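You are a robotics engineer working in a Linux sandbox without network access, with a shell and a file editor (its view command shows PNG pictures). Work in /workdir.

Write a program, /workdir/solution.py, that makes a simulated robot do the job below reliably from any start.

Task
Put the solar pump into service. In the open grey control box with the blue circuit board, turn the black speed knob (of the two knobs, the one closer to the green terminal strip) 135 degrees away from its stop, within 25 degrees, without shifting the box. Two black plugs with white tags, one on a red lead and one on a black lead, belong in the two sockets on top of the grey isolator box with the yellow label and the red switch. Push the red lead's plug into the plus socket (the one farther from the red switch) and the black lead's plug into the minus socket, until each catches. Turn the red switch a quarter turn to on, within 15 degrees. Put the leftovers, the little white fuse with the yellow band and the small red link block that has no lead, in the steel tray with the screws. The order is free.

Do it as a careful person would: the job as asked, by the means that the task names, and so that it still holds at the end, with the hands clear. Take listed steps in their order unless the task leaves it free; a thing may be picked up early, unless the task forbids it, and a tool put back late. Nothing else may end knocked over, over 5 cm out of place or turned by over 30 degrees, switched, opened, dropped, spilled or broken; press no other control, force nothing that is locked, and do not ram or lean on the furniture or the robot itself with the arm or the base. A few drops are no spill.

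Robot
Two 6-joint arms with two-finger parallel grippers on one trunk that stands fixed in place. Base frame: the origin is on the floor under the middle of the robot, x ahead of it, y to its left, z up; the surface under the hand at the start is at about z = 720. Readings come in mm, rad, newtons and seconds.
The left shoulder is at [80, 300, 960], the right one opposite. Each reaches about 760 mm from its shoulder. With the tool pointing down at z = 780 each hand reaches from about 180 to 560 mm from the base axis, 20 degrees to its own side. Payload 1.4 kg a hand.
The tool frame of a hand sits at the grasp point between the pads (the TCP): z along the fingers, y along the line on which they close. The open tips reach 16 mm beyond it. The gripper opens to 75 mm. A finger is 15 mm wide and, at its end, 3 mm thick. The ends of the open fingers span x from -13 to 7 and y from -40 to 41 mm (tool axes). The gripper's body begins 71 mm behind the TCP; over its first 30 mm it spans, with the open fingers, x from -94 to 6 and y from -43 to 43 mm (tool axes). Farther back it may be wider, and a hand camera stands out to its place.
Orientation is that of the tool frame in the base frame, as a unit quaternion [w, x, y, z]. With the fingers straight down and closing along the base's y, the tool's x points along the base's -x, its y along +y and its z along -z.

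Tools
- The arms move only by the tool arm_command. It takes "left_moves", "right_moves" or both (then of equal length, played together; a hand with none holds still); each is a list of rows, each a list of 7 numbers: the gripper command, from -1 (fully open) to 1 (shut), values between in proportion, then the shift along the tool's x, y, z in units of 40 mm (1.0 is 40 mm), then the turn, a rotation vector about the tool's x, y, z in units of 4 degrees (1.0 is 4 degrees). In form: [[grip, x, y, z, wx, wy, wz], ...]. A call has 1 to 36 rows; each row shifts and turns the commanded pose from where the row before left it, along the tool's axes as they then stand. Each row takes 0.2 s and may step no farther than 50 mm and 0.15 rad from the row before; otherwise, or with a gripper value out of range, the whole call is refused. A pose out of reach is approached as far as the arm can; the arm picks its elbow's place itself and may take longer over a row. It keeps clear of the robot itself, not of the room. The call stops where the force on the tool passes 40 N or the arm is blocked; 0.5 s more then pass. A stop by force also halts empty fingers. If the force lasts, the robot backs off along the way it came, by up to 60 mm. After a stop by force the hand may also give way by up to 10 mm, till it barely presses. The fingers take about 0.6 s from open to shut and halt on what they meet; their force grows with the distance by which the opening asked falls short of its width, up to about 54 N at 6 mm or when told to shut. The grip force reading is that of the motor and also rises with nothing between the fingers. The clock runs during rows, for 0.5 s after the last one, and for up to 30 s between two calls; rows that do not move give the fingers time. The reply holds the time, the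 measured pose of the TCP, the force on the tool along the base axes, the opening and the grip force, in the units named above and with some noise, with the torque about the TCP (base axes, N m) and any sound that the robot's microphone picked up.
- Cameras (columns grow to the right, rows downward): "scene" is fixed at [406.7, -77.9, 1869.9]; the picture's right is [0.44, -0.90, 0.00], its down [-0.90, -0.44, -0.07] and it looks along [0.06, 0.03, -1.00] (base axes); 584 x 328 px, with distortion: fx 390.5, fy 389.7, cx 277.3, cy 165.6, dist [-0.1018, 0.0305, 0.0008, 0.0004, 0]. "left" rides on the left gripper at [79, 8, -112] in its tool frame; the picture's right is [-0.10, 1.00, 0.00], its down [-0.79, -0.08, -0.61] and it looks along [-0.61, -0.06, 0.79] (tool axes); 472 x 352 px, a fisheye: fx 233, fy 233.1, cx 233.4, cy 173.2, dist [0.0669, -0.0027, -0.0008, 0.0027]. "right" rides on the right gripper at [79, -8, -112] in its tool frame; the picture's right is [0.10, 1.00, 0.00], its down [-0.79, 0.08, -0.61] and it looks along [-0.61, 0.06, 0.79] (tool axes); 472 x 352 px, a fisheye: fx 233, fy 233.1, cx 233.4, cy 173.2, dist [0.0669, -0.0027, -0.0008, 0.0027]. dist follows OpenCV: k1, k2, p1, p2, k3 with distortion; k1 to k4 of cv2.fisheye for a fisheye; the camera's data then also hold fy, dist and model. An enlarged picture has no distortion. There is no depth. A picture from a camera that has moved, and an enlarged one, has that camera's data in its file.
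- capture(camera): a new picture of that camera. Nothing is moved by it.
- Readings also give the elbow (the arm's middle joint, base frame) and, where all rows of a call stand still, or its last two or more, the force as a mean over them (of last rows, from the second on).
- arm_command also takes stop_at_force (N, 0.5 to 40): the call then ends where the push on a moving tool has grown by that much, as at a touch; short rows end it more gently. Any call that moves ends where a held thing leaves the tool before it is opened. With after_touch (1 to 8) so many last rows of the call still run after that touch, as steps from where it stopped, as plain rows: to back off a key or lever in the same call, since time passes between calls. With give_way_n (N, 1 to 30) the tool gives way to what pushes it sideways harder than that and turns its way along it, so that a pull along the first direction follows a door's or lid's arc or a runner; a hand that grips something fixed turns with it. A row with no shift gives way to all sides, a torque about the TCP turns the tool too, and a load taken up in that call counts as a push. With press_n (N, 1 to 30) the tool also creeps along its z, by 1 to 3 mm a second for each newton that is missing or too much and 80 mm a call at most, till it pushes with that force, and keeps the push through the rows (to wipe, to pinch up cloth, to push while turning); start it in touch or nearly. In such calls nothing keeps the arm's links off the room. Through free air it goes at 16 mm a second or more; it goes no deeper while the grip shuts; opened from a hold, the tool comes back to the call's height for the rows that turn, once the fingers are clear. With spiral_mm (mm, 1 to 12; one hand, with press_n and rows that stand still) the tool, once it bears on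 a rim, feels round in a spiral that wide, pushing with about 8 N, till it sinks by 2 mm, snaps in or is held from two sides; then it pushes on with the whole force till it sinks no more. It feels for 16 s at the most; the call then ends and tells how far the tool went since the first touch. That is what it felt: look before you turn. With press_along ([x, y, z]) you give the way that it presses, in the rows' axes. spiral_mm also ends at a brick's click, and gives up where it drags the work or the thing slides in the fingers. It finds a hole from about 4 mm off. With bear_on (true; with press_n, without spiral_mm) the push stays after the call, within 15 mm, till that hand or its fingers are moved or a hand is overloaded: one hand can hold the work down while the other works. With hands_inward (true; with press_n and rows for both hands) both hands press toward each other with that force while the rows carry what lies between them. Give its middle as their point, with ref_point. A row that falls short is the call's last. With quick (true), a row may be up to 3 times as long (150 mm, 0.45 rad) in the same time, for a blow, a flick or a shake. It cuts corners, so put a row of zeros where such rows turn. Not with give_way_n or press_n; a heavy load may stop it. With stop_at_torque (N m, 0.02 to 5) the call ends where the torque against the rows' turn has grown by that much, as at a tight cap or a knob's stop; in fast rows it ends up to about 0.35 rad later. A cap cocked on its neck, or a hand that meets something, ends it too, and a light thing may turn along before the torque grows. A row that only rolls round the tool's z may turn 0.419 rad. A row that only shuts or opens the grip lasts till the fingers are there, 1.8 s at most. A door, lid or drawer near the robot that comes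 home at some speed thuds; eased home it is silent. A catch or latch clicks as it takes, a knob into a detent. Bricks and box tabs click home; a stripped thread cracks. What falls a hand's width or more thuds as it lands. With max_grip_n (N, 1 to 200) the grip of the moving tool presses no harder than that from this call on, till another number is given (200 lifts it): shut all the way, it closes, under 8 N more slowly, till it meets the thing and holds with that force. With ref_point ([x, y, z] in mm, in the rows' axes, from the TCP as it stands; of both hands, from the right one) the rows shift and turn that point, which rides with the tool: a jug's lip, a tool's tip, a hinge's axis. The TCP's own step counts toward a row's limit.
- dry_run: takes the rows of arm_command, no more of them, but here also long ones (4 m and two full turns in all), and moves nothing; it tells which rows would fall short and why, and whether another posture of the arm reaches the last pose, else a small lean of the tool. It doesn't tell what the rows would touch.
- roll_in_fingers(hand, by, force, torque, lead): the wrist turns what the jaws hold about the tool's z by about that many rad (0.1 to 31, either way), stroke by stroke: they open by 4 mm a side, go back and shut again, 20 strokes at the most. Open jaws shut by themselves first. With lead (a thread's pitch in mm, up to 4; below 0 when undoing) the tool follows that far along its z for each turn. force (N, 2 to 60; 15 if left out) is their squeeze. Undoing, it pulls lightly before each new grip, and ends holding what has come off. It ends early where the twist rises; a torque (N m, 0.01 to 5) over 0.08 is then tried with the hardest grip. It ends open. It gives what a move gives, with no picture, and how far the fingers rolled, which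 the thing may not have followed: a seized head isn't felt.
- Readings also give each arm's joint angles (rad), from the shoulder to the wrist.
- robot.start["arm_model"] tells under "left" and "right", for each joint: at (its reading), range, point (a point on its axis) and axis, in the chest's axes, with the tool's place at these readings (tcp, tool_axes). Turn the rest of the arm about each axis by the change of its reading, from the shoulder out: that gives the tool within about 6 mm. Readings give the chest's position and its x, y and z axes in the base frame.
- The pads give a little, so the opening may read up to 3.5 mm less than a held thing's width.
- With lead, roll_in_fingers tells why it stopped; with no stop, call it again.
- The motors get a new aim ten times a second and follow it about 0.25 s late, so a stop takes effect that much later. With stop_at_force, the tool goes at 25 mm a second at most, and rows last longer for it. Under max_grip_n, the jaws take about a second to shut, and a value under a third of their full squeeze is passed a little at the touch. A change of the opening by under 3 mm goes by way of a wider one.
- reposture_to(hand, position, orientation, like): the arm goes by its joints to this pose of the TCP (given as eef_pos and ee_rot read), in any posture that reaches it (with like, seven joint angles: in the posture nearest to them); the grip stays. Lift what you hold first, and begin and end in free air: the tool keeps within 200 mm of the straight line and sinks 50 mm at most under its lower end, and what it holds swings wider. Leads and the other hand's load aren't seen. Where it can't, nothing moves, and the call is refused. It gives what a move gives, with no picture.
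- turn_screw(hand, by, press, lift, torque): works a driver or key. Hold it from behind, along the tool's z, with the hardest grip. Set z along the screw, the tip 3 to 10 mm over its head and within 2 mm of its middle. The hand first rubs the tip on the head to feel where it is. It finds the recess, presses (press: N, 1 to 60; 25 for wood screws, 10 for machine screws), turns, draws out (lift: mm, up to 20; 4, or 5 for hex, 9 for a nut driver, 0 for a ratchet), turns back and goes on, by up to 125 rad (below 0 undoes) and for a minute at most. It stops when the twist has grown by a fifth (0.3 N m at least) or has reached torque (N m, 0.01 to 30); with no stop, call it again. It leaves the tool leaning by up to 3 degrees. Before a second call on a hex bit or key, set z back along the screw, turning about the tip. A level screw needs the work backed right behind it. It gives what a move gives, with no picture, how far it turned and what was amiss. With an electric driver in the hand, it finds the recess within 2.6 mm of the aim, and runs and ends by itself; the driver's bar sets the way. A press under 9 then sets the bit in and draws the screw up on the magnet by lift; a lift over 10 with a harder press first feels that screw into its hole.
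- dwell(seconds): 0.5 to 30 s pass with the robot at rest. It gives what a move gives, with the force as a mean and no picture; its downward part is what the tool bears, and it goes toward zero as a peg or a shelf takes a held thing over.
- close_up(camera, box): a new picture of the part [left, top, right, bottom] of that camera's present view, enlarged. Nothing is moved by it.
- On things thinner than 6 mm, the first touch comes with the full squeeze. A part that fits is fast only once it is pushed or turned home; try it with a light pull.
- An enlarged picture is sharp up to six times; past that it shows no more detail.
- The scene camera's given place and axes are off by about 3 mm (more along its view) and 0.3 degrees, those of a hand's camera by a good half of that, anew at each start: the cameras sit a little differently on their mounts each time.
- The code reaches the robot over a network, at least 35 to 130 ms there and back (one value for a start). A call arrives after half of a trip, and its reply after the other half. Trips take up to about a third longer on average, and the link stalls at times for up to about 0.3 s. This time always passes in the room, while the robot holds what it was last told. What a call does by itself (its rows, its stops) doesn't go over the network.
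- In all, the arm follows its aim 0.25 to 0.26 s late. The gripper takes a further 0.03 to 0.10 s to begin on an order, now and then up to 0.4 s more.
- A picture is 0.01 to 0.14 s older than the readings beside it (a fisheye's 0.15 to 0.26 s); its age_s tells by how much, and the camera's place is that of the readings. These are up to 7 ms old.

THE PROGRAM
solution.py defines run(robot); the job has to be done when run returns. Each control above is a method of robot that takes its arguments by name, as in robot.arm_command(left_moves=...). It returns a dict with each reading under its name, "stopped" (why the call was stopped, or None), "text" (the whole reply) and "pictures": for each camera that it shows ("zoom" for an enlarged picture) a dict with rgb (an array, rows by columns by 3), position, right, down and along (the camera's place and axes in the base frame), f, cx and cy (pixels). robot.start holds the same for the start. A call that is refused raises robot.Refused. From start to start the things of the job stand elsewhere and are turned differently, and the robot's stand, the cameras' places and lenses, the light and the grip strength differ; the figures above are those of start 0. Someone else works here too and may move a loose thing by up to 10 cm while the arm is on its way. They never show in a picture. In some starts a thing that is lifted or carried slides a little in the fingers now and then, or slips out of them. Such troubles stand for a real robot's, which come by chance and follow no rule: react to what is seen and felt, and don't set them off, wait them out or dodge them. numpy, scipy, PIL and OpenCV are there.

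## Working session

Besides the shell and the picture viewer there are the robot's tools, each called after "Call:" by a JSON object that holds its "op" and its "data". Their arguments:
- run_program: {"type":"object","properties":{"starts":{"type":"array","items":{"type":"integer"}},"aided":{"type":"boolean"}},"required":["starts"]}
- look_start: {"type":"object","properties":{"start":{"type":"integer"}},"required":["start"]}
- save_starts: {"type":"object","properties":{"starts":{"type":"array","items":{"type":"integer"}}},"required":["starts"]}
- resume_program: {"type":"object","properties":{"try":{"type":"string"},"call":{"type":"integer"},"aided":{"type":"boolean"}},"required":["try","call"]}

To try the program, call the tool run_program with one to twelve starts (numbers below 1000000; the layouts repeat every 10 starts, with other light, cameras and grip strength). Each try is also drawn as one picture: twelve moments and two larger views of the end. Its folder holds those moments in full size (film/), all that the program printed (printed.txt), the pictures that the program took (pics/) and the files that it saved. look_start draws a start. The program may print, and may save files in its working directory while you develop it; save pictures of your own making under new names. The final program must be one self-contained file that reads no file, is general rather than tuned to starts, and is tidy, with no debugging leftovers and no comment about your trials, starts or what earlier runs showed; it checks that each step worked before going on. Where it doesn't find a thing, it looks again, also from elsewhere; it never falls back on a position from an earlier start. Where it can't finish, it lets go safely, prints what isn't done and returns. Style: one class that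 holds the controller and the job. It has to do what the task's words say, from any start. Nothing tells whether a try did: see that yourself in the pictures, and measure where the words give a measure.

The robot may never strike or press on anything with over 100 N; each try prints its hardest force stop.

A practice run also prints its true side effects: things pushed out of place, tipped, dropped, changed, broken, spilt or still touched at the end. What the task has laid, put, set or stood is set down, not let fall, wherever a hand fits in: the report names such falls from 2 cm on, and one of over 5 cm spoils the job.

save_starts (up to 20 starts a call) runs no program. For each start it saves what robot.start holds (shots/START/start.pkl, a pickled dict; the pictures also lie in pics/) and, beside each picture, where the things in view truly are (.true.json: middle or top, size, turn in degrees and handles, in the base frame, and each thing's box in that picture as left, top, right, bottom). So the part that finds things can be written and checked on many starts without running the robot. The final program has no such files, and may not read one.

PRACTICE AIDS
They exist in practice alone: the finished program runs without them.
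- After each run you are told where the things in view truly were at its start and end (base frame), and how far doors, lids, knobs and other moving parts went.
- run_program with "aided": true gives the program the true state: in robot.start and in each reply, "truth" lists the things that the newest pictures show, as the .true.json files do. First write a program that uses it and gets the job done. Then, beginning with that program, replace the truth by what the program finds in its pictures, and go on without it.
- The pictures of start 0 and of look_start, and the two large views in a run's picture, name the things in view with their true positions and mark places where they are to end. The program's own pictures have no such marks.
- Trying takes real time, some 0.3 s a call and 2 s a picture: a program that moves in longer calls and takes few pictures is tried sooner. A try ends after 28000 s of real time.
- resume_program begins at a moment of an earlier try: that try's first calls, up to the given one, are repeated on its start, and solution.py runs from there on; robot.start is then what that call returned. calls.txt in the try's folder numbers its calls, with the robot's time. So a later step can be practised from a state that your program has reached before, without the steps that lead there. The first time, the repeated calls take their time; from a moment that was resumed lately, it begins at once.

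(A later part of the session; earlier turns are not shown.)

View /workdir/v/a.png

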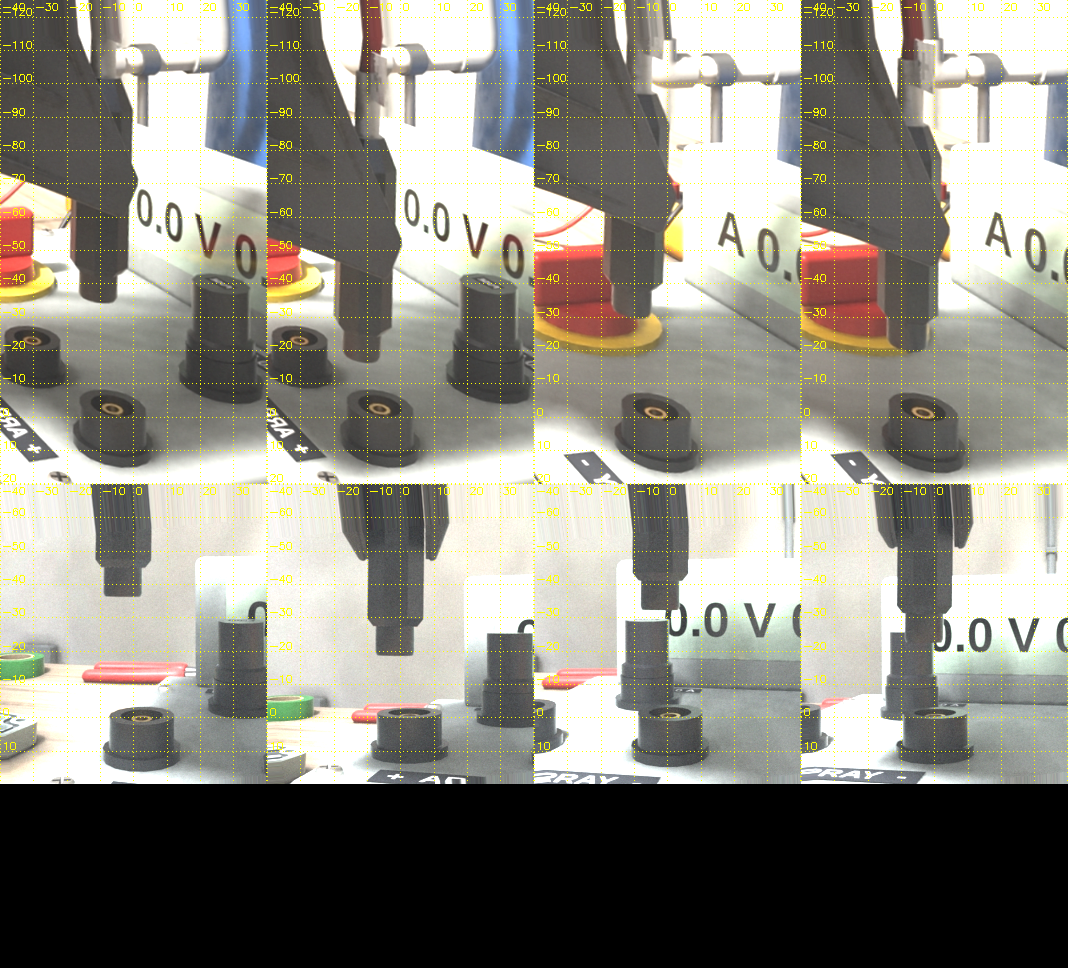

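```bash
cd /workdir; ls; wc -l src/*.py; cat build.sh; cat src/00_head.py src/05_things.py
```

```text
__pycache__
an1.py
an10.py
an11.py
an12.py
an13.py
an14.py
an2.py
an3.py
an4.py
an5.py
an6.py
an7.py
an8.py
an9.py
ba.py
ba2.py
ba3.py
build.sh
dev.py
devjob.py
ds.py
exp_insert.py
harness.py
job.py
kin.py
mont.py
mz.sh
pics
reg.py
runs
seen.py
shots
solution.py
src
start0
sub.py
t1.py
v
  173 src/00_head.py
   52 src/05_things.py
  242 src/10_core.py
  254 src/20_cam.py
   70 src/30_see.py
   74 src/35_find.py
  134 src/40_handle.py
  263 src/50_job.py
 1262 total
#!/bin/bash
cd /workdir; cat src/*.py > job.py; python3 -c "import job"
"""Puts the solar pump into service: leftovers in the tray, knob set, plugs in, isolator on.

Lengths are in mm and angles in degrees, except joint angles (rad). Poses are 4x4 matrices in the
base frame. The arms' readings are corrected by a model that is fitted to the cameras' pictures.
"""
from types import SimpleNamespace as Record

import cv2
import numpy as np
from scipy import sparse
from scipy.spatial.transform import Rotation

KNOB_TURN, SWITCH_TURN = 135.0, 90.0

HANDS = ("left", "right")
SIDE = {"left": 1, "right": -1}
JOINTS = [0, 1, 3, 4, 5, 6]
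UP = np.array([0.0, 0.0, 1.0])
BENCH_HEIGHT = 720.0
BENCH_AREA = (130, 860, -560, 620)
STAND_FRONT, STAND_TOP = 170.0, 868.0
FINGER_TIP = 16.0
FULL_OPENING = 75.0
LINK_MASSES = (0.0, 1.2, 1.0, 0.45, 0.4, 0.7)
JOINT_STIFFNESS = np.array([80.0, 80.0, 80.0, 10.0, 10.0, 10.0])
DEAD_BAND = np.radians([0.2, 0.62, 0.45, 0.42, 0.3, 0.28])
RUN_UP = np.radians([1.0, 1.6, 1.5, 2.0, 1.6, 1.6])

# Corners of the gripper's body, its camera and the wrist, in the tool frame.
HAND_OUTLINE = np.array([(x, side * y, z) for side in (-1, 1) for x, y, z in (
    (-94, 30, -71), (-94, 30, -130), (-60, 45, -71), (-60, 45, -130), (6, 43, -71), (6, 43, -110), (93, 22, -98),
    (93, 22, -127), (-44, 45, -170), (-100, 25, -170))], float)

# Expected spread of the unknowns: the scene camera's turn and shift and the bench's height; for each
# arm its joint offsets, joint sag, base turn and shift and camera turn and shift; for each picture
# the play in the joints.
ROOM_SPREAD = np.r_[np.radians([0.3] * 3), 3, 3, 5, 6]
ARM_SPREAD = np.r_[np.radians([1, 1.5, 1.5, 3, 3, 3] + [0.15] * 6 + [0.4] * 3), [7] * 3,
                   np.radians([0.17] * 3), [1.7] * 3]
PLAY_SPREAD = np.radians([0.15] * 6)

# Tints: weights on the logarithms of red, green and blue.
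BRIGHT = np.array([1.0, 1.0, 1.0])
WHITE = np.array([-0.5, 1.0, 2.0])
YELLOW = np.array([1.5, 1.5, -3.0])
RED = np.array([3.0, -2.0, -1.0])
GREEN = np.array([-3.0, 6.0, -3.0])
BLUE = np.array([-4.0, 0.0, 4.0])


def other(hand):
    return HANDS[1 - HANDS.index(hand)]


def unit(vector):
    return vector / np.linalg.norm(vector, axis=-1, keepdims=True)


def rotation(vector):
    return cv2.Rodrigues(np.array(vector, float))[0]


def rotation_vector(matrix):
    return Rotation.from_matrix(matrix).as_rotvec()


def about(axis, degrees):
    return rotation(np.radians(degrees) * np.eye(3)["xyz".index(axis)])


def heading(degrees):
    return np.array([np.cos(np.radians(degrees)), np.sin(np.radians(degrees)), 0.0])


def bearing(vector):
    return np.degrees(np.arctan2(vector[1], vector[0]))


def wrap(degrees, period=360.0):
    return (degrees + period / 2) % period - period / 2


def pose(position=(0, 0, 0), axes=np.eye(3)):
    result = np.eye(4)
    result[:3, :3], result[:3, 3] = axes, position
    return result


def shifted(frame, shift):
    return pose(frame[:3, 3] + shift, frame[:3, :3])


def carry(frame, points):
    return np.asarray(points) @ frame[:3, :3].T + frame[:3, 3]


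def pointing(azimuth, tilt, roll=0.0):
    """Tool axes: fingers down, swung out by tilt toward azimuth, then rolled."""
    return about("z", azimuth) @ about("y", -tilt) @ np.diag([-1.0, 1.0, -1.0]) @ about("z", roll)


def blend(first, second, share):
    swing = rotation_vector(second[:3, :3] @ first[:3, :3].T)
    return pose(first[:3, 3] + share * (second[:3, 3] - first[:3, 3]), rotation(share * swing) @ first[:3, :3])


def gap(first, second):
    """Distance and angle between two poses."""
    return (np.linalg.norm(first[:3, 3] - second[:3, 3]),
            np.degrees(np.linalg.norm(rotation_vector(first[:3, :3] @ second[:3, :3].T))))


def level(place):
    """The pose that belongs to a place: x, y, z and turn."""
    return pose(place[:3], about("z", place[3]))


def blur(image, sigma):
    return cv2.GaussianBlur(image, (0, 0), sigma)


def local_mean(image, valid, sigma):
    weight = valid.astype(np.float32)
    return blur(image * weight, sigma) / (blur(weight, sigma) + 1e-6)


def edge(start, end, height, count=6):
    """Points on a straight edge whose inner side is to its left, each with its outward normal."""
    start, end = np.array([*start, height], float), np.array([*end, height], float)
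    points = start + (np.arange(count)[:, None] + 0.5) / count * (end - start)
    return np.hstack([points, np.tile(np.cross(unit(end - start), UP), (count, 1))])


def flanks(first, last, half_width, height, count=6):
    """Both long edges of a bar that lies along x."""
    return np.vstack([edge((first, -half_width), (last, -half_width), height, count),
                      edge((last, half_width), (first, half_width), height, count)])


def butt(x, half_width, height, facing, count=4):
    """The end of a bar that lies along x."""
    return edge((x, -facing * half_width), (x, facing * half_width), height, count)


def circle(middle, radius, height, first=0, last=360, count=16):
    normals = np.array([heading(first + (i + 0.5) / count * (last - first)) for i in range(count)])
    return np.hstack([np.array([*middle, height]) + radius * normals, normals])


def wide(edges, factor):
    """Edges whose sides are compared farther apart."""
    return edges * [1, 1, 1, factor, factor, factor]


def ring(tint, middle, inner, outer, height):
    return (tint, circle(middle, outer, height)), (-tint, circle(middle, inner, height))


def pattern(name, seed, *groups, span=0.6, **facts):
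    """How a thing looks: groups of edges, each with the tint that is stronger on its inner side."""
    sizes = [len(edges) for _, edges in groups]
    edges = np.vstack([edges for _, edges in groups])
    middle = (edges[:, :3].min(0) + edges[:, :3].max(0)) / 2
    return Record(name=name, seed=seed, span=span, edges=edges, members=np.repeat(np.eye(len(sizes)), sizes, 0),
                  tints=np.repeat([tint for tint, _ in groups], sizes, 0), middle=middle,
                  radius=np.linalg.norm(edges[:, :3] - middle, axis=1).max(), **facts)


def blob(tint, size, at, reach, hollow=False):
    """Where the search for a thing begins: within reach of a blob or ring, which lies at a point of its frame."""
    return Record(tint=tint, size=size, at=np.array(at, float), reach=reach, hollow=hollow)


# The things, each in its own frame: x along it and z up from the bench. Those that are handled have a width, the
# point at which they are held, the squeeze in N and how far they reach from that point along x.
FUSE = pattern(
    "fuse", blob(YELLOW, 4, (0, 0, 7), 3),
    (YELLOW, edge((-6.5, -5), (6.5, -5), 5)), (YELLOW, edge((6.5, 5), (-6.5, 5), 5)),
    (YELLOW, butt(7.5, 3.5, 9, 1)), (YELLOW, butt(-7.5, 3.5, 9, -1)),
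    good=0.7, span=1.0, width=10.0, hold=(0, 0, 5), squeeze=15, ends=(-19, 19), symmetry=180)
LINK = pattern(
    "link block", blob(RED, 6, (-6, 0, 10), 7),
    (RED, edge((-15, -7.5), (14, -7.5), 9, 8)), (RED, edge((14, 7.5), (-15, 7.5), 9, 8)), (RED, butt(-16, 7, 9, -1, 6)),
    (RED, wide(np.vstack([edge((14, -7), (14, -3.5), 11, 2), edge((14, 3.5), (14, 7), 11, 2)]), 3)),
    (-RED, np.vstack([flanks(0, 12, 2.5, 9, 4), butt(-3, 2, 9, -1, 2)])),
    good=0.58, span=1.0, width=16.0, hold=(0, 0, 6), squeeze=20, ends=(-26, 16), symmetry=360)
RED_PLUG, BLACK_PLUG = (pattern(
    f"{lead} lead's plug", blob(WHITE, 5, (-84, -8, 8), 5),
    (-0.7 * BRIGHT, np.vstack([flanks(-56, -11, 8.1, 8, 10), flanks(-8, -1, 5, 8, 2), butt(0, 4, 8, 1)])),
    (WHITE, edge((-67, 3.5), (-85, 3.5), 8)), (WHITE, edge((-76, -3.5), (-67, -3.5), 8, 3)),
    (WHITE, butt(-66, 2.5, 10, 1, 3)), (WHITE, butt(-85.5, 2.5, 10, -1, 3)),
    (WHITE, np.vstack([edge((-92, -5), (-92, -17), 8, 4), edge((-91, -17.5), (-79, -17.5), 8, 4),
                       edge((-78, -17), (-78, -6), 8, 4)])),
    good=0.5, width=16.2, hold=(-32, 0, 8), squeeze=60, symmetry=360, lead=lead) for lead in ("red", "black"))
TRAY = pattern(
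    "tray", blob(BLUE + 0.3 * WHITE, 24, (0, 0, 5), 24),
    *((1.5 * BLUE, side) for side in (edge((-44, -45), (44, -45), 15, 10), edge((44, 45), (-44, 45), 15, 10),
                                      butt(55, 34, 15, 1, 8), butt(-55, 34, 15, -1, 8))),
    (BRIGHT, flanks(-40, 40, 38.5, 3, 8)), (BRIGHT, np.vstack([butt(48, 30, 3, 1, 6), butt(-48, 30, 3, -1, 6)])),
    good=0.45, span=2.0)
SOCKET_PLACES = {"red": (-25, 125.3, 71), "black": (-25, 79.3, 71)}
ISOLATOR = pattern(
    "isolator", blob(RED, 13, (0, 0, 72), 10),
    (YELLOW, circle((0, 0), 26.3, 64)), (RED, circle((0, 0), 18, 68)),
    *((-BRIGHT, circle(place[:2], 12.5, 65)) for place in SOCKET_PLACES.values()),
    good=0.5, span=2.0)
SOCKET = pattern("socket", blob(YELLOW, 2, (0, 0, 71), 1), *ring(YELLOW + BRIGHT, (0, 0), 1.5, 2.8, 71), good=0.5)
SWITCH_MARK = pattern(
    "switch's mark", None, (WHITE, edge((10, -1.1), (21, -1.1), 91)), (WHITE, edge((21, 1.1), (10, 1.1), 91)),
    (WHITE, butt(8.5, 0.5, 91, -1)), good=0.5, span=1.0)
KNOBS = pattern(
    "knobs", blob(BRIGHT, 5.5, (0, 0, 59.5), 0.5, hollow=True),
    *ring(BRIGHT, (0, 0), 4.7, 6.2, 59.5), *ring(BRIGHT, (32.3, 0), 4.7, 6.2, 59.5),
    (GREEN, wide(edge((-28.3, 12), (-28.3, 45), 45, 12), 3)),
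    good=0.55)
HELD_PLUG = pattern(
    "held plug", None,
    (-BRIGHT, flanks(-8, -1, 5.2, 0, 5)), (-BRIGHT, butt(0, 4, 0, 1)), (-BRIGHT, flanks(-22, -11, 8.8, 0)),
    (-BRIGHT, flanks(-56, -44, 8.8, 0)),
    good=0.4)

# A plug that stands tip down in a socket's frame, whose x points away from the arm.
UPRIGHT = about("z", 180) @ about("y", 90)
```

```bash
cd /workdir; cat src/10_core.py
```

```text
class PumpJob:
    """The controller and the job."""

    def __init__(self, robot):
        self.robot = robot
        self.reading = robot.start
        self.lenses = robot.start["pictures"]
        self.arms = {hand: self.read_arm_model(hand) for hand in HANDS}
        self.room = np.zeros(len(ROOM_SPREAD))
        self.views = []
        self.pairs = np.zeros((0, 8))
        self.random = np.random.default_rng(0)
        self.places = {}
        self.sockets = {}
        self.knob_stop = None

    # ---------------------------------------------------------------- arm model

    def read_arm_model(self, hand):
        start, lens = self.robot.start, self.lenses[hand]
        model = start["arm_model"][hand]
        chest = pose(start["chest position"], np.transpose(start["chest axes"]))
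        tool = pose(model["tcp"], Rotation.from_matrix(np.transpose(model["tool_axes"])).as_matrix())
        return Record(zero=np.array(model["at"])[JOINTS], limits=np.array(model["range"])[JOINTS],
                      points=carry(chest, np.array(model["point"])[JOINTS]),
                      axes=unit(np.array(model["axis"])[JOINTS] @ chest[:3, :3].T), tool=chest @ tool,
                      mount=np.linalg.inv(chest @ tool) @ self.lens_pose(lens), errors=np.zeros(len(ARM_SPREAD)),
                      aim=self.read_pose(hand), grip=-1.0, sag=np.zeros(6), load=None, hold=None, parked=False)

    def joints(self, hand):
        return np.array(self.reading[hand + "_joint angles"])[JOINTS]

    def read_pose(self, hand):
        w, x, y, z = self.reading[hand + "_ee_rot"]
        return pose(self.reading[hand + "_eef_pos"], Rotation.from_quat([x, y, z, w]).as_matrix())

    def chain(self, hand, joints, base=np.eye(4)):
        """The tool's pose, and a point on and the direction of each joint's axis."""
        arm = self.arms[hand]
        turn, shift = base[:3, :3], base[:3, 3]
        points, axes = np.empty((6, 3)), np.empty((6, 3))
        for i in range(6):
            points[i], axes[i] = turn @ arm.points[i] + shift, turn @ arm.axes[i]
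            turn = turn @ rotation(arm.axes[i] * (joints[i] - arm.zero[i]))
            shift = points[i] - turn @ arm.points[i]
        return pose(shift, turn) @ arm.tool, points, axes

    def weight_torques(self, hand, joints):
        tool, points, axes = self.chain(hand, joints)
        middles = np.array([points[0], (points[1] + points[2]) / 2, (points[2] + points[3]) / 2, points[4],
                            points[5], carry(tool, [10, 0, -110])])
        masses = np.array(LINK_MASSES)
        levers = np.cumsum((middles * masses[:, None])[::-1], 0)[::-1] - points * np.cumsum(masses[::-1])[::-1, None]
        return 9.81e-3 * (levers[:, 0] * axes[:, 1] - levers[:, 1] * axes[:, 0])

    def true_chain(self, hand, joints, play=0.0):
        """As chain, with the arm's errors as they have been fitted."""
        arm = self.arms[hand]
        tilt = rotation(arm.errors[12:15])
        base = pose(arm.points[0] - tilt @ arm.points[0] + arm.errors[15:18], tilt)
        bend = arm.errors[:6] + arm.errors[6:12] * self.weight_torques(hand, joints)
        return self.chain(hand, joints + bend + play, base)

    def tool(self, hand):
        """Where the tool truly is."""
        joints = self.joints(hand)
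        return self.true_chain(hand, joints)[0] @ np.linalg.inv(self.chain(hand, joints)[0]) @ self.read_pose(hand)

    def solve(self, hand, goal, seed=None, margin=0.03, model=None):
        """Joint angles that bring the tool to goal, and by how much they miss it."""
        arm, model = self.arms[hand], model or self.true_chain
        low, high = arm.limits[:, 0] + margin, arm.limits[:, 1] - margin
        low[2] = max(low[2], 0.3 + 2 * margin)
        if seed is None:
            out = goal[:3, 3] - 150 * goal[:3, 2] - arm.points[0]
            seed = np.array([np.radians(bearing(out)) * arm.axes[0, 2], 0.6, 1.5, 0.6, 1.57, 0.0])
        joints = np.array(seed)
        for _ in range(40):
            tool, points, axes = model(hand, joints)
            miss = np.r_[goal[:3, 3] - tool[:3, 3], 200 * rotation_vector(goal[:3, :3] @ tool[:3, :3].T)]
            slopes = np.vstack([np.cross(axes, tool[:3, 3] - points).T, 200 * axes.T])
            step = np.linalg.solve(slopes.T @ slopes + 30 * np.eye(6), slopes.T @ miss)
            stuck = (joints <= low) & (step < 0) | (joints >= high) & (step > 0)
            if stuck.any():
                slopes[:, stuck] = 0
                step = np.linalg.solve(slopes.T @ slopes + 30 * np.eye(6), slopes.T @ miss)
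            if np.abs(step).max() < 5e-5:
                break
            joints = np.clip(joints + step * min(1.0, 0.5 / np.abs(step).max()), low, high)
        return joints, np.linalg.norm(miss)

    def reaches(self, hand, *goals, margin=0.08):
        return all(self.clear(goal) for goal in goals) and all(
            self.solve(hand, goal, margin=margin, model=self.chain)[1] < 1 for goal in goals)

    def clear(self, tool):
        """Whether the hand keeps off the bench and the robot's stand."""
        x, _, z = carry(tool, HAND_OUTLINE).T
        return z.min() > self.bench + 27 and ((x > STAND_FRONT + 5) | (z > STAND_TOP + 10)).all()

    def outward(self, hand, point):
        """The azimuth of a point as seen from the arm's shoulder."""
        return bearing(point[:3] - self.arms[hand].points[0])

    @property
    def bench(self):
        return BENCH_HEIGHT + self.room[6]

    # ---------------------------------------------------------------- motion

    def call(self, control, **arguments):
        reply = getattr(self.robot, control)(**arguments)
        if "left_eef_pos" in reply:
            self.reading = reply
        return reply

    def send(self, hand, aims, rest=1, **options):
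        """Plays a list of commanded poses. Returns why the robot stopped, or None."""
        arm, rows = self.arms[hand], []
        for aim in aims:
            distance, angle = gap(arm.aim, aim)
            count = int(max(distance / 45, angle / 8)) + 1
            for between in [blend(arm.aim, aim, (i + 1) / count) for i in range(count)]:
                step = np.linalg.inv(arm.aim) @ between
                rows.append([arm.grip, *step[:3, 3] / 40, *np.degrees(rotation_vector(step[:3, :3])) / 4])
                arm.aim, arm.parked = between, False
        rows = np.array(rows + [[arm.grip] + [0] * 6] * rest, float).tolist()
        for first in range(0, len(rows), 36):
            reply = self.call("arm_command", **{hand + "_moves": rows[first:first + 36]}, **options)
            if reply["stopped"]:
                arm.aim = self.read_pose(hand)
                return reply["stopped"]
        return None

    def aim_for(self, hand, joints):
        """The pose to command so that the soft joints come to the given angles."""
        arm = self.arms[hand]
        return self.chain(hand, np.clip(joints + arm.sag, *arm.limits.T))[0]

    def aim_with(self, hand, goal, point, force):
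        """The pose to command so that the tool, at goal, pushes with a force (N) at a point."""
        joints = self.solve(hand, goal, self.joints(hand))[0]
        _, points, axes = self.true_chain(hand, joints)
        return self.aim_for(hand, joints + np.cross(axes, point - points) @ force * 1e-3 / JOINT_STIFFNESS)

    def follow(self, hand, path):
        """Takes the joints along a path, each aimed ahead by the dead band of its friction."""
        arm, before, aims = self.arms[hand], self.joints(hand), []
        aimed = self.solve(hand, arm.aim, before, margin=0.0, model=self.chain)[0]
        lead = np.clip(aimed - before - arm.sag, -DEAD_BAND, DEAD_BAND)
        for joints in path:
            lead = np.clip(lead + 4 * (joints - before), -DEAD_BAND, DEAD_BAND)
            aims.append(self.aim_for(hand, joints + lead))
            before = joints
        return self.send(hand, aims)

    def line(self, hand, *goals, step=15.0):
        """Moves the tool along straight lines, by step mm a row."""
        here, joints, path = self.tool(hand), self.joints(hand), []
        for goal in goals:
            distance, angle = gap(here, goal)
            count = int(max(distance, 4 * angle) / step) + 1
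            for i in range(count):
                joints = self.solve(hand, blend(here, goal, (i + 1) / count), joints)[0]
                path.append(joints)
            here = goal
        return self.follow(hand, path)

    def route(self, hand, start, goal):
        """Joint angles along a straight line on which the wrist turns the way its joints allow."""
        first, last = self.solve(hand, start, self.joints(hand))[0], self.solve(hand, goal)[0]
        count = int(max(gap(start, goal)[0], 270 * np.abs(last - first).max()) / 35) + 1
        path = []
        for share in np.arange(1, count + 1) / count:
            seed = first + share * (last - first)
            between = pose(blend(start, goal, share)[:3, 3], self.true_chain(hand, seed)[0][:3, :3])
            path.append(self.solve(hand, between, seed)[0])
        return path

    def travel(self, hand, goal, height=150.0):
        """Goes to goal by a way that keeps the tool at least height over the bench and the hand off the stand."""
        here = self.tool(hand)
        for lowest in self.bench + height + np.arange(0, 120, 20):
            start, end = (shifted(tool, max(0.0, lowest - tool[2, 3]) * UP) for tool in (here, goal))
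            path = self.route(hand, start, end)
            if all(self.clear(self.true_chain(hand, joints)[0]) for joints in path):
                break
        if gap(here, start)[0] > 5:
            self.line(hand, start, step=20)
        if self.follow(hand, path) or gap(self.tool(hand), end)[0] > 35:
            raise RuntimeError(f"the {hand} arm was held up")
        if gap(end, goal)[0] > 1:
            self.line(hand, goal, step=20)

    def settle(self, hand, goal, senses=1, tolerance=1.2):
        """Brings the tool to goal with a run-up of each joint in a given sense, so that friction acts the same
        way each time, and learns from what is left over how far the joints sag."""
        arm, target = self.arms[hand], self.solve(hand, goal, self.joints(hand))[0]
        for _ in range(4):
            self.send(hand, [self.aim_for(hand, target + senses * (share * (RUN_UP + DEAD_BAND) - RUN_UP))
                             for share in (0, 0, 0.25, 0.5, 0.75, 1)])
            joints, here = self.joints(hand), self.tool(hand)
            wanted = self.solve(hand, goal @ np.linalg.inv(here) @ self.true_chain(hand, joints)[0], joints)[0]
            arm.sag = np.clip(arm.sag + 0.7 * (wanted - joints), -0.03, 0.03)
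            if gap(here, goal)[0] < tolerance:
                break

    def approach(self, hand, goal, offset):
        """Settles at an offset from goal, then goes straight in without turning any joint back."""
        start = shifted(goal, offset)
        self.line(hand, start)
        first, last = (self.solve(hand, tool, self.joints(hand))[0] for tool in (start, goal))
        senses = np.where(last < first, -1, 1)
        self.settle(hand, start, senses)
        count = int(np.linalg.norm(offset) / 6) + 1
        self.send(hand, [self.aim_for(hand, first + (last - first) * (i + 1) / count + senses * DEAD_BAND)
                         for i in range(count)])

    def open_to(self, hand, width):
        grip = float(1 - 2 * width / FULL_OPENING)
        self.arms[hand].load = None
        if grip != self.arms[hand].grip:
            self.arms[hand].grip = grip
            self.send(hand, [])

    def close(self, hand, force):
        """Shuts the fingers with a force in N and returns the opening that is left."""
        self.arms[hand].grip = 1.0
        self.send(hand, [], rest=6, max_grip_n=force)
        return self.opening(hand)

    def opening(self, hand):
        return self.reading[hand + "_grip_width"]

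    def park(self, *hands):
        for hand in hands:
            arm, azimuth = self.arms[hand], 60 * SIDE[hand]
            if not arm.parked:
                spot = np.r_[arm.points[0, :2], self.bench + 280] + 230 * heading(azimuth)
                self.travel(hand, pose(spot, pointing(azimuth, 0)), 200)
                arm.parked = True
```

```bash
cd /workdir; cat src/20_cam.py src/30_see.py
```

```text
    # ---------------------------------------------------------------- cameras

    @staticmethod
    def lens_pose(picture):
        axes = np.transpose([picture["right"], picture["down"], picture["along"]])
        return pose(picture["position"], Rotation.from_matrix(axes).as_matrix())

    def make_view(self, camera, picture):
        view = Record(camera=camera, picture=picture, read=self.lens_pose(picture), play=np.zeros(6))
        if camera in HANDS:
            view.joints, view.opening = self.joints(camera), self.opening(camera)
        return view

    def mount_error(self, hand):
        errors = self.arms[hand].errors
        return pose(errors[21:24], rotation(errors[18:21]))

    def eye(self, view):
        """The true pose of the camera that took a view."""
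        if view.camera not in HANDS:
            return pose(view.read[:3, 3] + self.room[3:6], rotation(self.room[:3]) @ view.read[:3, :3])
        return (self.true_chain(view.camera, view.joints, view.play)[0]
                @ np.linalg.inv(self.chain(view.camera, view.joints)[0]) @ view.read @ self.mount_error(view.camera))

    def eye_in_tool(self, hand):
        return self.arms[hand].mount @ self.mount_error(hand)

    @staticmethod
    def pixels(picture, local):
        """Where points, given in the camera's axes, show in its picture."""
        x, y, z = local[..., 0], local[..., 1], local[..., 2]
        if picture.get("model") == "fisheye":
            radius = np.hypot(x, y) + 1e-9
            angle = np.arctan2(radius, z)
            scale = angle * np.polyval(np.r_[picture["dist"][::-1], 1], angle ** 2) / radius
            x, y = x * scale, y * scale
        else:
            x, y = x / np.maximum(z, 1e-3), y / np.maximum(z, 1e-3)
            if "dist" in picture:
                k1, k2, p1, p2, k3 = picture["dist"]
                square = np.minimum(x * x + y * y, 4.0)
                scale = np.polyval([k3, k2, k1, 1], square)
                x, y = (x * scale + 2 * p1 * x * y + p2 * (square + 2 * x * x),
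                        y * scale + 2 * p2 * x * y + p1 * (square + 2 * y * y))
        return np.stack([picture["f"] * x + picture["cx"], picture.get("fy", picture["f"]) * y + picture["cy"]], -1)

    def hold_still(self, camera):
        """Waits until a hand's camera is at rest, since a picture is older than its readings."""
        for _ in range(6 if camera in HANDS else 0):
            before = self.read_pose(camera)
            self.call("dwell", seconds=0.5)
            if gap(before, self.read_pose(camera))[0] < 0.5:
                break

    def capture(self, camera):
        self.hold_still(camera)
        return self.make_view(camera, self.call("capture", camera=camera)["pictures"][camera])

    def zoom(self, camera, point, radius):
        """An enlarged view of what lies within radius of a point, or None if the camera cannot see it."""
        self.hold_still(camera)
        lens = self.lenses[camera]
        eye = self.tool(camera) @ self.eye_in_tool(camera) if camera in HANDS else self.eye(self.make_view(camera, lens))
        local = carry(np.linalg.inv(eye), point)
        middle, half = self.pixels(lens, local), max(12.0, radius * lens["f"] / np.linalg.norm(local))
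        size = lens["rgb"].shape[1::-1]
        low, high = np.clip(middle - half, 0, size).astype(int), np.clip(middle + half, 0, size).astype(int)
        if local[2] <= 0 or (high - low).min() < 0.7 * half:
            return None
        reply = self.call("close_up", camera=camera, box=[*low.tolist(), *high.tolist()])
        return self.make_view(camera, reply["pictures"]["zoom"])

    def sample(self, view, points, eye=None):
        """The colours that a view shows at an array of points, and where it shows them past the fingers."""
        local = carry(np.linalg.inv(self.eye(view) if eye is None else eye), points)
        spots = self.pixels(view.picture, local).astype(np.float32)
        rgb = view.picture["rgb"]
        valid = (spots > 1).all(-1) & (spots < np.array(rgb.shape[1::-1]) - 2).all(-1) & (local[..., 2] > 0)
        if eye is None:
            x, _, z = view.read[:3, 3]
            share = np.clip((z - STAND_TOP) / np.maximum(z - points[..., 2], 1), 0, 1)
            valid &= (x + share * (points[..., 0] - x) > STAND_FRONT) | (share == 0)
        if view.camera in HANDS and eye is None:
            mount = self.eye_in_tool(view.camera)
            rays = local @ mount[:3, :3].T
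            hits = mount[:3, 3] + rays * ((7 - mount[0, 3]) / np.minimum(rays[..., 0], -1e-6))[..., None]
            depth, across = FINGER_TIP + 6 - hits[..., 2], np.abs(hits[..., 1])
            between = (across < view.opening / 2 - 7.5) & (depth < 60)
            valid &= (depth < 0) | (across > view.opening / 2 + 8.5 + 0.6 * depth) | between
            valid &= local[..., 2] > 0.5 * np.linalg.norm(local, axis=-1)
        return cv2.remap(rgb, spots, None, cv2.INTER_LINEAR, borderMode=cv2.BORDER_REPLICATE), valid

    def top_view(self, view, height, scale, middle=None, radius=None):
        """A view redrawn on the level plane at height: columns along x, rows along y, scale mm a pixel."""
        if middle is None:
            x0, x1, y0, y1 = BENCH_AREA
            coarse = np.stack([*np.meshgrid(np.arange(x0, x1, 10.0), np.arange(y0, y1, 10.0))], -1)
            coarse = np.dstack([coarse, np.full(coarse.shape[:2], height)])
            seen = self.sample(view, coarse)[1] & self.near(view, coarse)
            if seen.sum() < 20:
                return None
            (x0, y0), (x1, y1) = coarse[seen].min(0)[:2] - 10, coarse[seen].max(0)[:2] + 10
        else:
            (x0, y0), (x1, y1) = middle[:2] - radius, middle[:2] + radius
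        x, y = np.meshgrid(np.arange(x0, x1, scale), np.arange(y0, y1, scale))
        points = np.dstack([x, y, np.full(x.shape, height)])
        rgb, valid = self.sample(view, points)
        return Record(rgb=rgb, valid=valid & self.near(view, points), origin=points[0, 0], scale=scale,
                      eye=self.eye(view)[:3, 3], log=np.log(rgb.astype(np.float32) + 12))

    def near(self, view, points):
        return (np.linalg.norm(points - view.read[:3, 3], axis=-1) < 480) | (view.camera not in HANDS)

    @staticmethod
    def spot(top, column, row):
        return top.origin + top.scale * np.stack([column, row, 0 * np.asarray(row)], -1)

    # ---------------------------------------------------------------- self-calibration

    def remember(self, view):
        """Keeps a view and pairs its landmarks with those of the views kept before."""
        top = view and self.top_view(view, self.bench + 15, 1.0)
        if not top:
            return
        grey = top.log.mean(2)
        grey = np.clip(128 + 110 * (grey - local_mean(grey, top.valid, 15)) * top.valid, 0, 255).astype(np.uint8)
        sift = cv2.SIFT_create(contrastThreshold=0.015, edgeThreshold=6, enable_precise_upscale=True)
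        found = sift.detect(grey, cv2.erode(top.valid.astype(np.uint8), np.ones((11, 11), np.uint8)))
        found = sorted({key.pt: key for key in found if 2.2 < key.size < 16}.values(), key=lambda key: -key.response)
        found = [cv2.KeyPoint(*key.pt, key.size, 0, key.response, key.octave) for key in found[:900]]
        rays, places, looks = np.zeros((0, 3)), np.zeros((0, 3)), np.zeros((0, 128))
        if found:
            found, looks = sift.compute(grey, found)
            places = self.spot(top, *np.array([key.pt for key in found]).T)
            rays = unit(places - top.eye) @ self.eye(view)[:3, :3]
            looks = np.sqrt(looks / (looks.sum(1, keepdims=True) + 1e-6))
        view.marks = Record(places=places, rays=rays, looks=looks)
        for index, other in enumerate(self.views):
            if np.linalg.norm(other.read[:3, 3] - view.read[:3, 3]) > 25:
                theirs, ours = self.pair_up(other.marks, view.marks)
                ends = np.tile([index, len(self.views)], (len(ours), 1))
                self.pairs = np.vstack([self.pairs, np.hstack([ends, other.marks.rays[theirs], rays[ours]])])
        self.views.append(view)

    @staticmethod
    def pair_up(first, second):
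        if min(len(first.rays), len(second.rays)) < 5:
            return [], []
        likeness = first.looks @ second.looks.T
        likeness[np.linalg.norm(first.places[:, None] - second.places, axis=2) > 100] = 0
        rows, best = np.arange(len(likeness)), likeness.argmax(1)
        score, mutual = likeness[rows, best], likeness.argmax(0)[best] == rows
        likeness[rows, best] = 0
        good = np.flatnonzero(mutual & (score > 0.9) & (1 - score < 0.55 * (1 - likeness.max(1))))
        if len(good) < 4:
            return [], []
        good = good[np.argsort(first.places[good, 1])]
        cells = np.unique(np.round(first.places[good, :2] / 14), axis=0, return_index=True)[1]
        good = good[np.sort(cells)][::len(cells) // 40 + 1]
        return good, best[good]

    def misfits(self, first, second):
        """For each pair of rays, given as origins and directions: how far they pass each other and how
        far over the bench they meet, both in pixels, and that height in mm."""
        (origin_a, ray_a), (origin_b, ray_b) = first, second
        normal = np.cross(ray_a, ray_b)
        sine = np.linalg.norm(normal, axis=1) + 1e-9
        base = origin_b - origin_a
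        reach_a = np.sum(np.cross(base, ray_b) * normal, 1) / sine ** 2
        reach_b = np.sum(np.cross(base, ray_a) * normal, 1) / sine ** 2
        height = (origin_a[:, 2] + reach_a * ray_a[:, 2] + origin_b[:, 2] + reach_b * ray_b[:, 2]) / 2 - self.bench
        pixel = np.hypot(np.clip(reach_a, 150, 300), np.clip(reach_b, 150, 300)) / 233
        return np.stack([np.sum(base * normal, 1) / sine / pixel, height * sine / pixel, height], 1)

    def view_slopes(self, index, eye, count):
        """How a view's turn and shift change with each of the unknowns."""
        view, slopes = self.views[index], np.zeros((6, count))
        if view.camera not in HANDS:
            slopes[:, :6] = np.eye(6)
            return slopes
        _, points, axes = self.true_chain(view.camera, view.joints, view.play)
        joints = np.vstack([axes.T, np.cross(axes, eye[:3, 3] - points).T])
        base = np.eye(6)
        base[3:, :3] = np.cross(np.eye(3), eye[:3, 3] - points[0]).T
        first = len(ROOM_SPREAD) + len(ARM_SPREAD) * HANDS.index(view.camera)
        slopes[:, first:first + len(ARM_SPREAD)] = np.hstack(
            [joints, joints * self.weight_torques(view.camera, view.joints), base, np.kron(np.eye(2), eye[:3, :3])])
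        first = count - 6 * (len(self.views) - index)
        slopes[:, first:first + 6] = joints
        return slopes

    def adjust(self, widths=(1.0, 0.6, 0.4, 0.4)):
        """Fits the errors of arms and cameras so that paired rays meet. Returns the good pairs per camera."""
        unknowns = [self.room, *(self.arms[hand].errors for hand in HANDS), *(view.play for view in self.views)]
        spread = np.r_[ROOM_SPREAD, ARM_SPREAD, ARM_SPREAD, np.tile(PLAY_SPREAD, len(self.views))]
        ends, count = self.pairs[:, :2].astype(int).T, len(self.pairs)
        for width in widths:
            eyes = np.array([self.eye(view) for view in self.views])
            rays = [(eyes[end, :3, 3], np.einsum("nij,nj->ni", eyes[end, :3, :3], self.pairs[:, 2 + 3 * k:5 + 3 * k]))
                    for k, end in enumerate(ends)]
            misfit = self.misfits(*rays)
            changes = []
            for k, (origin, ray) in enumerate(rays):
                nudged = [(origin, ray + 1e-6 * np.cross(axis, ray)) for axis in np.eye(3)]
                nudged += [(origin + 1e-6 * axis, ray) for axis in np.eye(3)]
                changes += [(self.misfits(*((one, rays[1]), (rays[0], one))[k]) - misfit) / 1e-6 for one in nudged]
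            changes = np.stack(changes, -1)
            columns = (6 * ends.T[:, :, None] + np.arange(6)).ravel()
            chain = sparse.csr_matrix(np.vstack([self.view_slopes(i, eye, len(spread)) for i, eye in enumerate(eyes)]))
            weight = width ** 2 / (width ** 2 + misfit[:, 0] ** 2) ** 2
            on_bench = np.maximum(0, 1 - (misfit[:, 2] / (2 + 4 * width)) ** 2) ** 2 * (width < 2)
            normal, pull = np.diag(spread ** -2), np.concatenate(unknowns) / spread ** 2
            for k, share in enumerate((weight, 0.3 * weight * on_bench)):
                slopes = sparse.csr_matrix((changes[:, k].ravel(), (np.repeat(np.arange(count), 12), columns)),
                                           (count, 6 * len(eyes))) @ chain
                if k:
                    rise = -changes[:, 1, 5] - changes[:, 1, 11]
                    slopes += sparse.csr_matrix((rise, (np.arange(count), np.full(count, 6))), slopes.shape)
                normal += (slopes.T @ sparse.diags(share) @ slopes).toarray()
                pull += slopes.T @ (share * misfit[:, k])
            steps = np.split(np.linalg.solve(normal, pull), np.cumsum([len(part) for part in unknowns]))
            for part, step in zip(unknowns, steps):
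                part -= step
        cameras = np.array([view.camera for view in self.views])[ends[:, np.abs(misfit[:, 0]) < 0.5]]
        return {camera: int((cameras == camera).any(0).sum()) for camera in self.lenses}

    def scene_views(self):
        """Enlarged views of the whole bench from the scene camera."""
        views = (self.zoom("scene", np.array([x, y, self.bench]), 125)
                 for x in (260, 470, 680) for y in (-350, -115, 115, 350))
        return [view for view in views if view]

    def sweep(self, hand):
        """Views of the arm's half of the bench, from postures that differ in every joint."""
        views = []
        self.open_to(hand, FULL_OPENING)
        for x, y, height, swing, tilt, roll in (
                (270, 330, 190, 0, 0, 0), (400, 320, 200, 25, 15, -50), (520, 300, 230, 0, 20, 0),
                (560, 230, 230, -15, 42, 20), (500, 200, 200, 30, 30, 55), (480, 80, 220, -25, 30, -40),
                (420, 60, 170, 10, 10, 70), (330, 20, 190, 0, -10, -10), (260, 130, 170, -30, 10, -80),
                (380, 200, 160, 0, 35, 0)):
            spot = np.array([x, y * SIDE[hand], self.bench + height])
            axes = pointing(self.outward(hand, spot) + swing * SIDE[hand], tilt, roll * SIDE[hand])
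            self.travel(hand, pose(spot, axes))
            views.append(self.capture(hand))
        self.park(hand)
        return views

    def calibrate(self):
        self.park(*HANDS)
        for view in self.scene_views() + self.sweep("left") + self.sweep("right"):
            self.remember(view)
        return self.adjust((20, 12, 8, 5, 3, 2.2, 1.5, 1.2, 1.0, 0.8, 0.6, 0.5, 0.4, 0.4))

    # ---------------------------------------------------------------- seeing things

    def likeness(self, thing, view, places, span, plane=np.eye(4)):
        """How well a view shows a thing at each of some places, from the tints span mm to either side of its edges."""
        points = thing.edges[:, :3] + span * np.array([-1, 1])[:, None, None] * thing.edges[:, 3:]
        x, y, z = points.reshape(-1, 3).T
        cos, sin = np.cos(np.radians(places[:, 3:])), np.sin(np.radians(places[:, 3:]))
        points = places[:, None, :3] + np.dstack([cos * x - sin * y, sin * x + cos * y, 0 * cos + z])
        rgb, valid = self.sample(view, carry(plane, points))
        inner, outer = np.split(np.log(rgb + np.float32(12)), 2, axis=1)
        valid = np.logical_and(*np.split(valid, 2, axis=1))
        steps = np.sum((inner - outer) * thing.tints, -1)
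        steps = valid * steps / np.sqrt(0.6 + steps ** 2)
        groups = (steps @ thing.members + 0.03) / (valid @ thing.members + 0.1)
        return groups.mean(1) - 0.7 * groups.std(1)

    def fit(self, thing, view, place, spread, pivot=(0, 0), count=600, plane=np.eye(4)):
        """The sighting of a thing near a given place that a view bears out best."""
        best, spread, pivot = np.array([place], float), np.array(spread, float), complex(*pivot[:2])
        finest = max(thing.span, 1.3 * np.linalg.norm(view.read[:3, 3] - carry(plane, place[:3])) / view.picture["f"])
        for step in range(8):
            parents = best[np.arange(count if step == 0 else 200) % len(best)]
            places = parents + spread * self.random.uniform(-1, 1, parents.shape)
            places[:len(best)] = best
            swing = pivot * (np.exp(1j * np.radians(parents[:, 3])) - np.exp(1j * np.radians(places[:, 3])))
            places[:, :2] += np.c_[swing.real, swing.imag]
            scores = self.likeness(thing, view, places, max(finest, min(0.6 * spread[0], 3.0)), plane)
            best, spread = places[np.argsort(-scores)[:max(1, 8 - 2 * step)]], np.minimum(0.6 * spread, [6, 6, 6, 9])
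        return Record(place=best[0], score=scores.max(), view=view)

    def seeds(self, seed, view, middle, radius, count=5):
        """The places in a view where a tinted blob or ring stands out most from its surroundings."""
        top = self.top_view(view, self.bench + seed.at[2], 0.5 if seed.hollow else min(seed.size / 4, 3.0), middle, radius)
        if not top:
            return []
        layer, size = top.log @ seed.tint.astype(np.float32), seed.size / top.scale
        strength = local_mean(layer, top.valid, size) - local_mean(layer, top.valid, 2.2 * size)
        if seed.hollow:
            off = np.hypot(*np.mgrid[-2 * size:2 * size + 1, -2 * size:2 * size + 1]) - size
            lines = np.tanh(3 * (layer - blur(layer, 3)))
            strength = cv2.filter2D(lines, -1, np.float32((1 - (off / 1.5) ** 2) * np.exp(-(off / 1.5) ** 2 / 2)))
        strength = strength * top.valid
        rows, columns = np.nonzero((strength == cv2.dilate(strength, np.ones((2 * int(size) + 3,) * 2))) & (strength > 0))
        best = np.argsort(-strength[rows, columns])[:count]
        return self.spot(top, columns[best], rows[best])

    def sightings(self, thing, views, middle=None, radius=None):
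        """The places at which views may show a thing, with their scores."""
        seed, found = thing.seed, []
        for view in filter(None, views):
            for point in self.seeds(seed, view, middle, radius):
                found.append(self.fit(thing, view, [*(point - seed.at)[:2], self.bench, 0],
                                      [seed.reach, seed.reach, 0, 180], seed.at, max(800, int(200 * seed.reach))))
        return found

    def tints_at(self, sighting, points, tint):
        rgb = self.sample(sighting.view, carry(level(sighting.place), points))[0]
        return np.log(rgb + 12.0) @ tint

    def lead_redness(self, sighting):
        x, y = np.meshgrid(np.arange(-98, -88, 1.0), np.arange(-3, 3.1, 0.5))
        return np.median(self.tints_at(sighting, np.dstack([x, y, 0 * x + 8]), RED).max(0))

    def pointer_angle(self, sighting):
        """Where the white line on the speed knob points, in the frame of the knobs."""
        angles = np.arange(0, 360, 2)
        points = np.array([[radius * heading(angle) + KNOBS.seed.at for angle in angles] for radius in (2.6, 3.2, 3.8)])
        profile = self.tints_at(sighting, points, BRIGHT).mean(0)
        return angles[np.argmax(sum(np.roll(profile, shift) for shift in range(-3, 4)))]
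```

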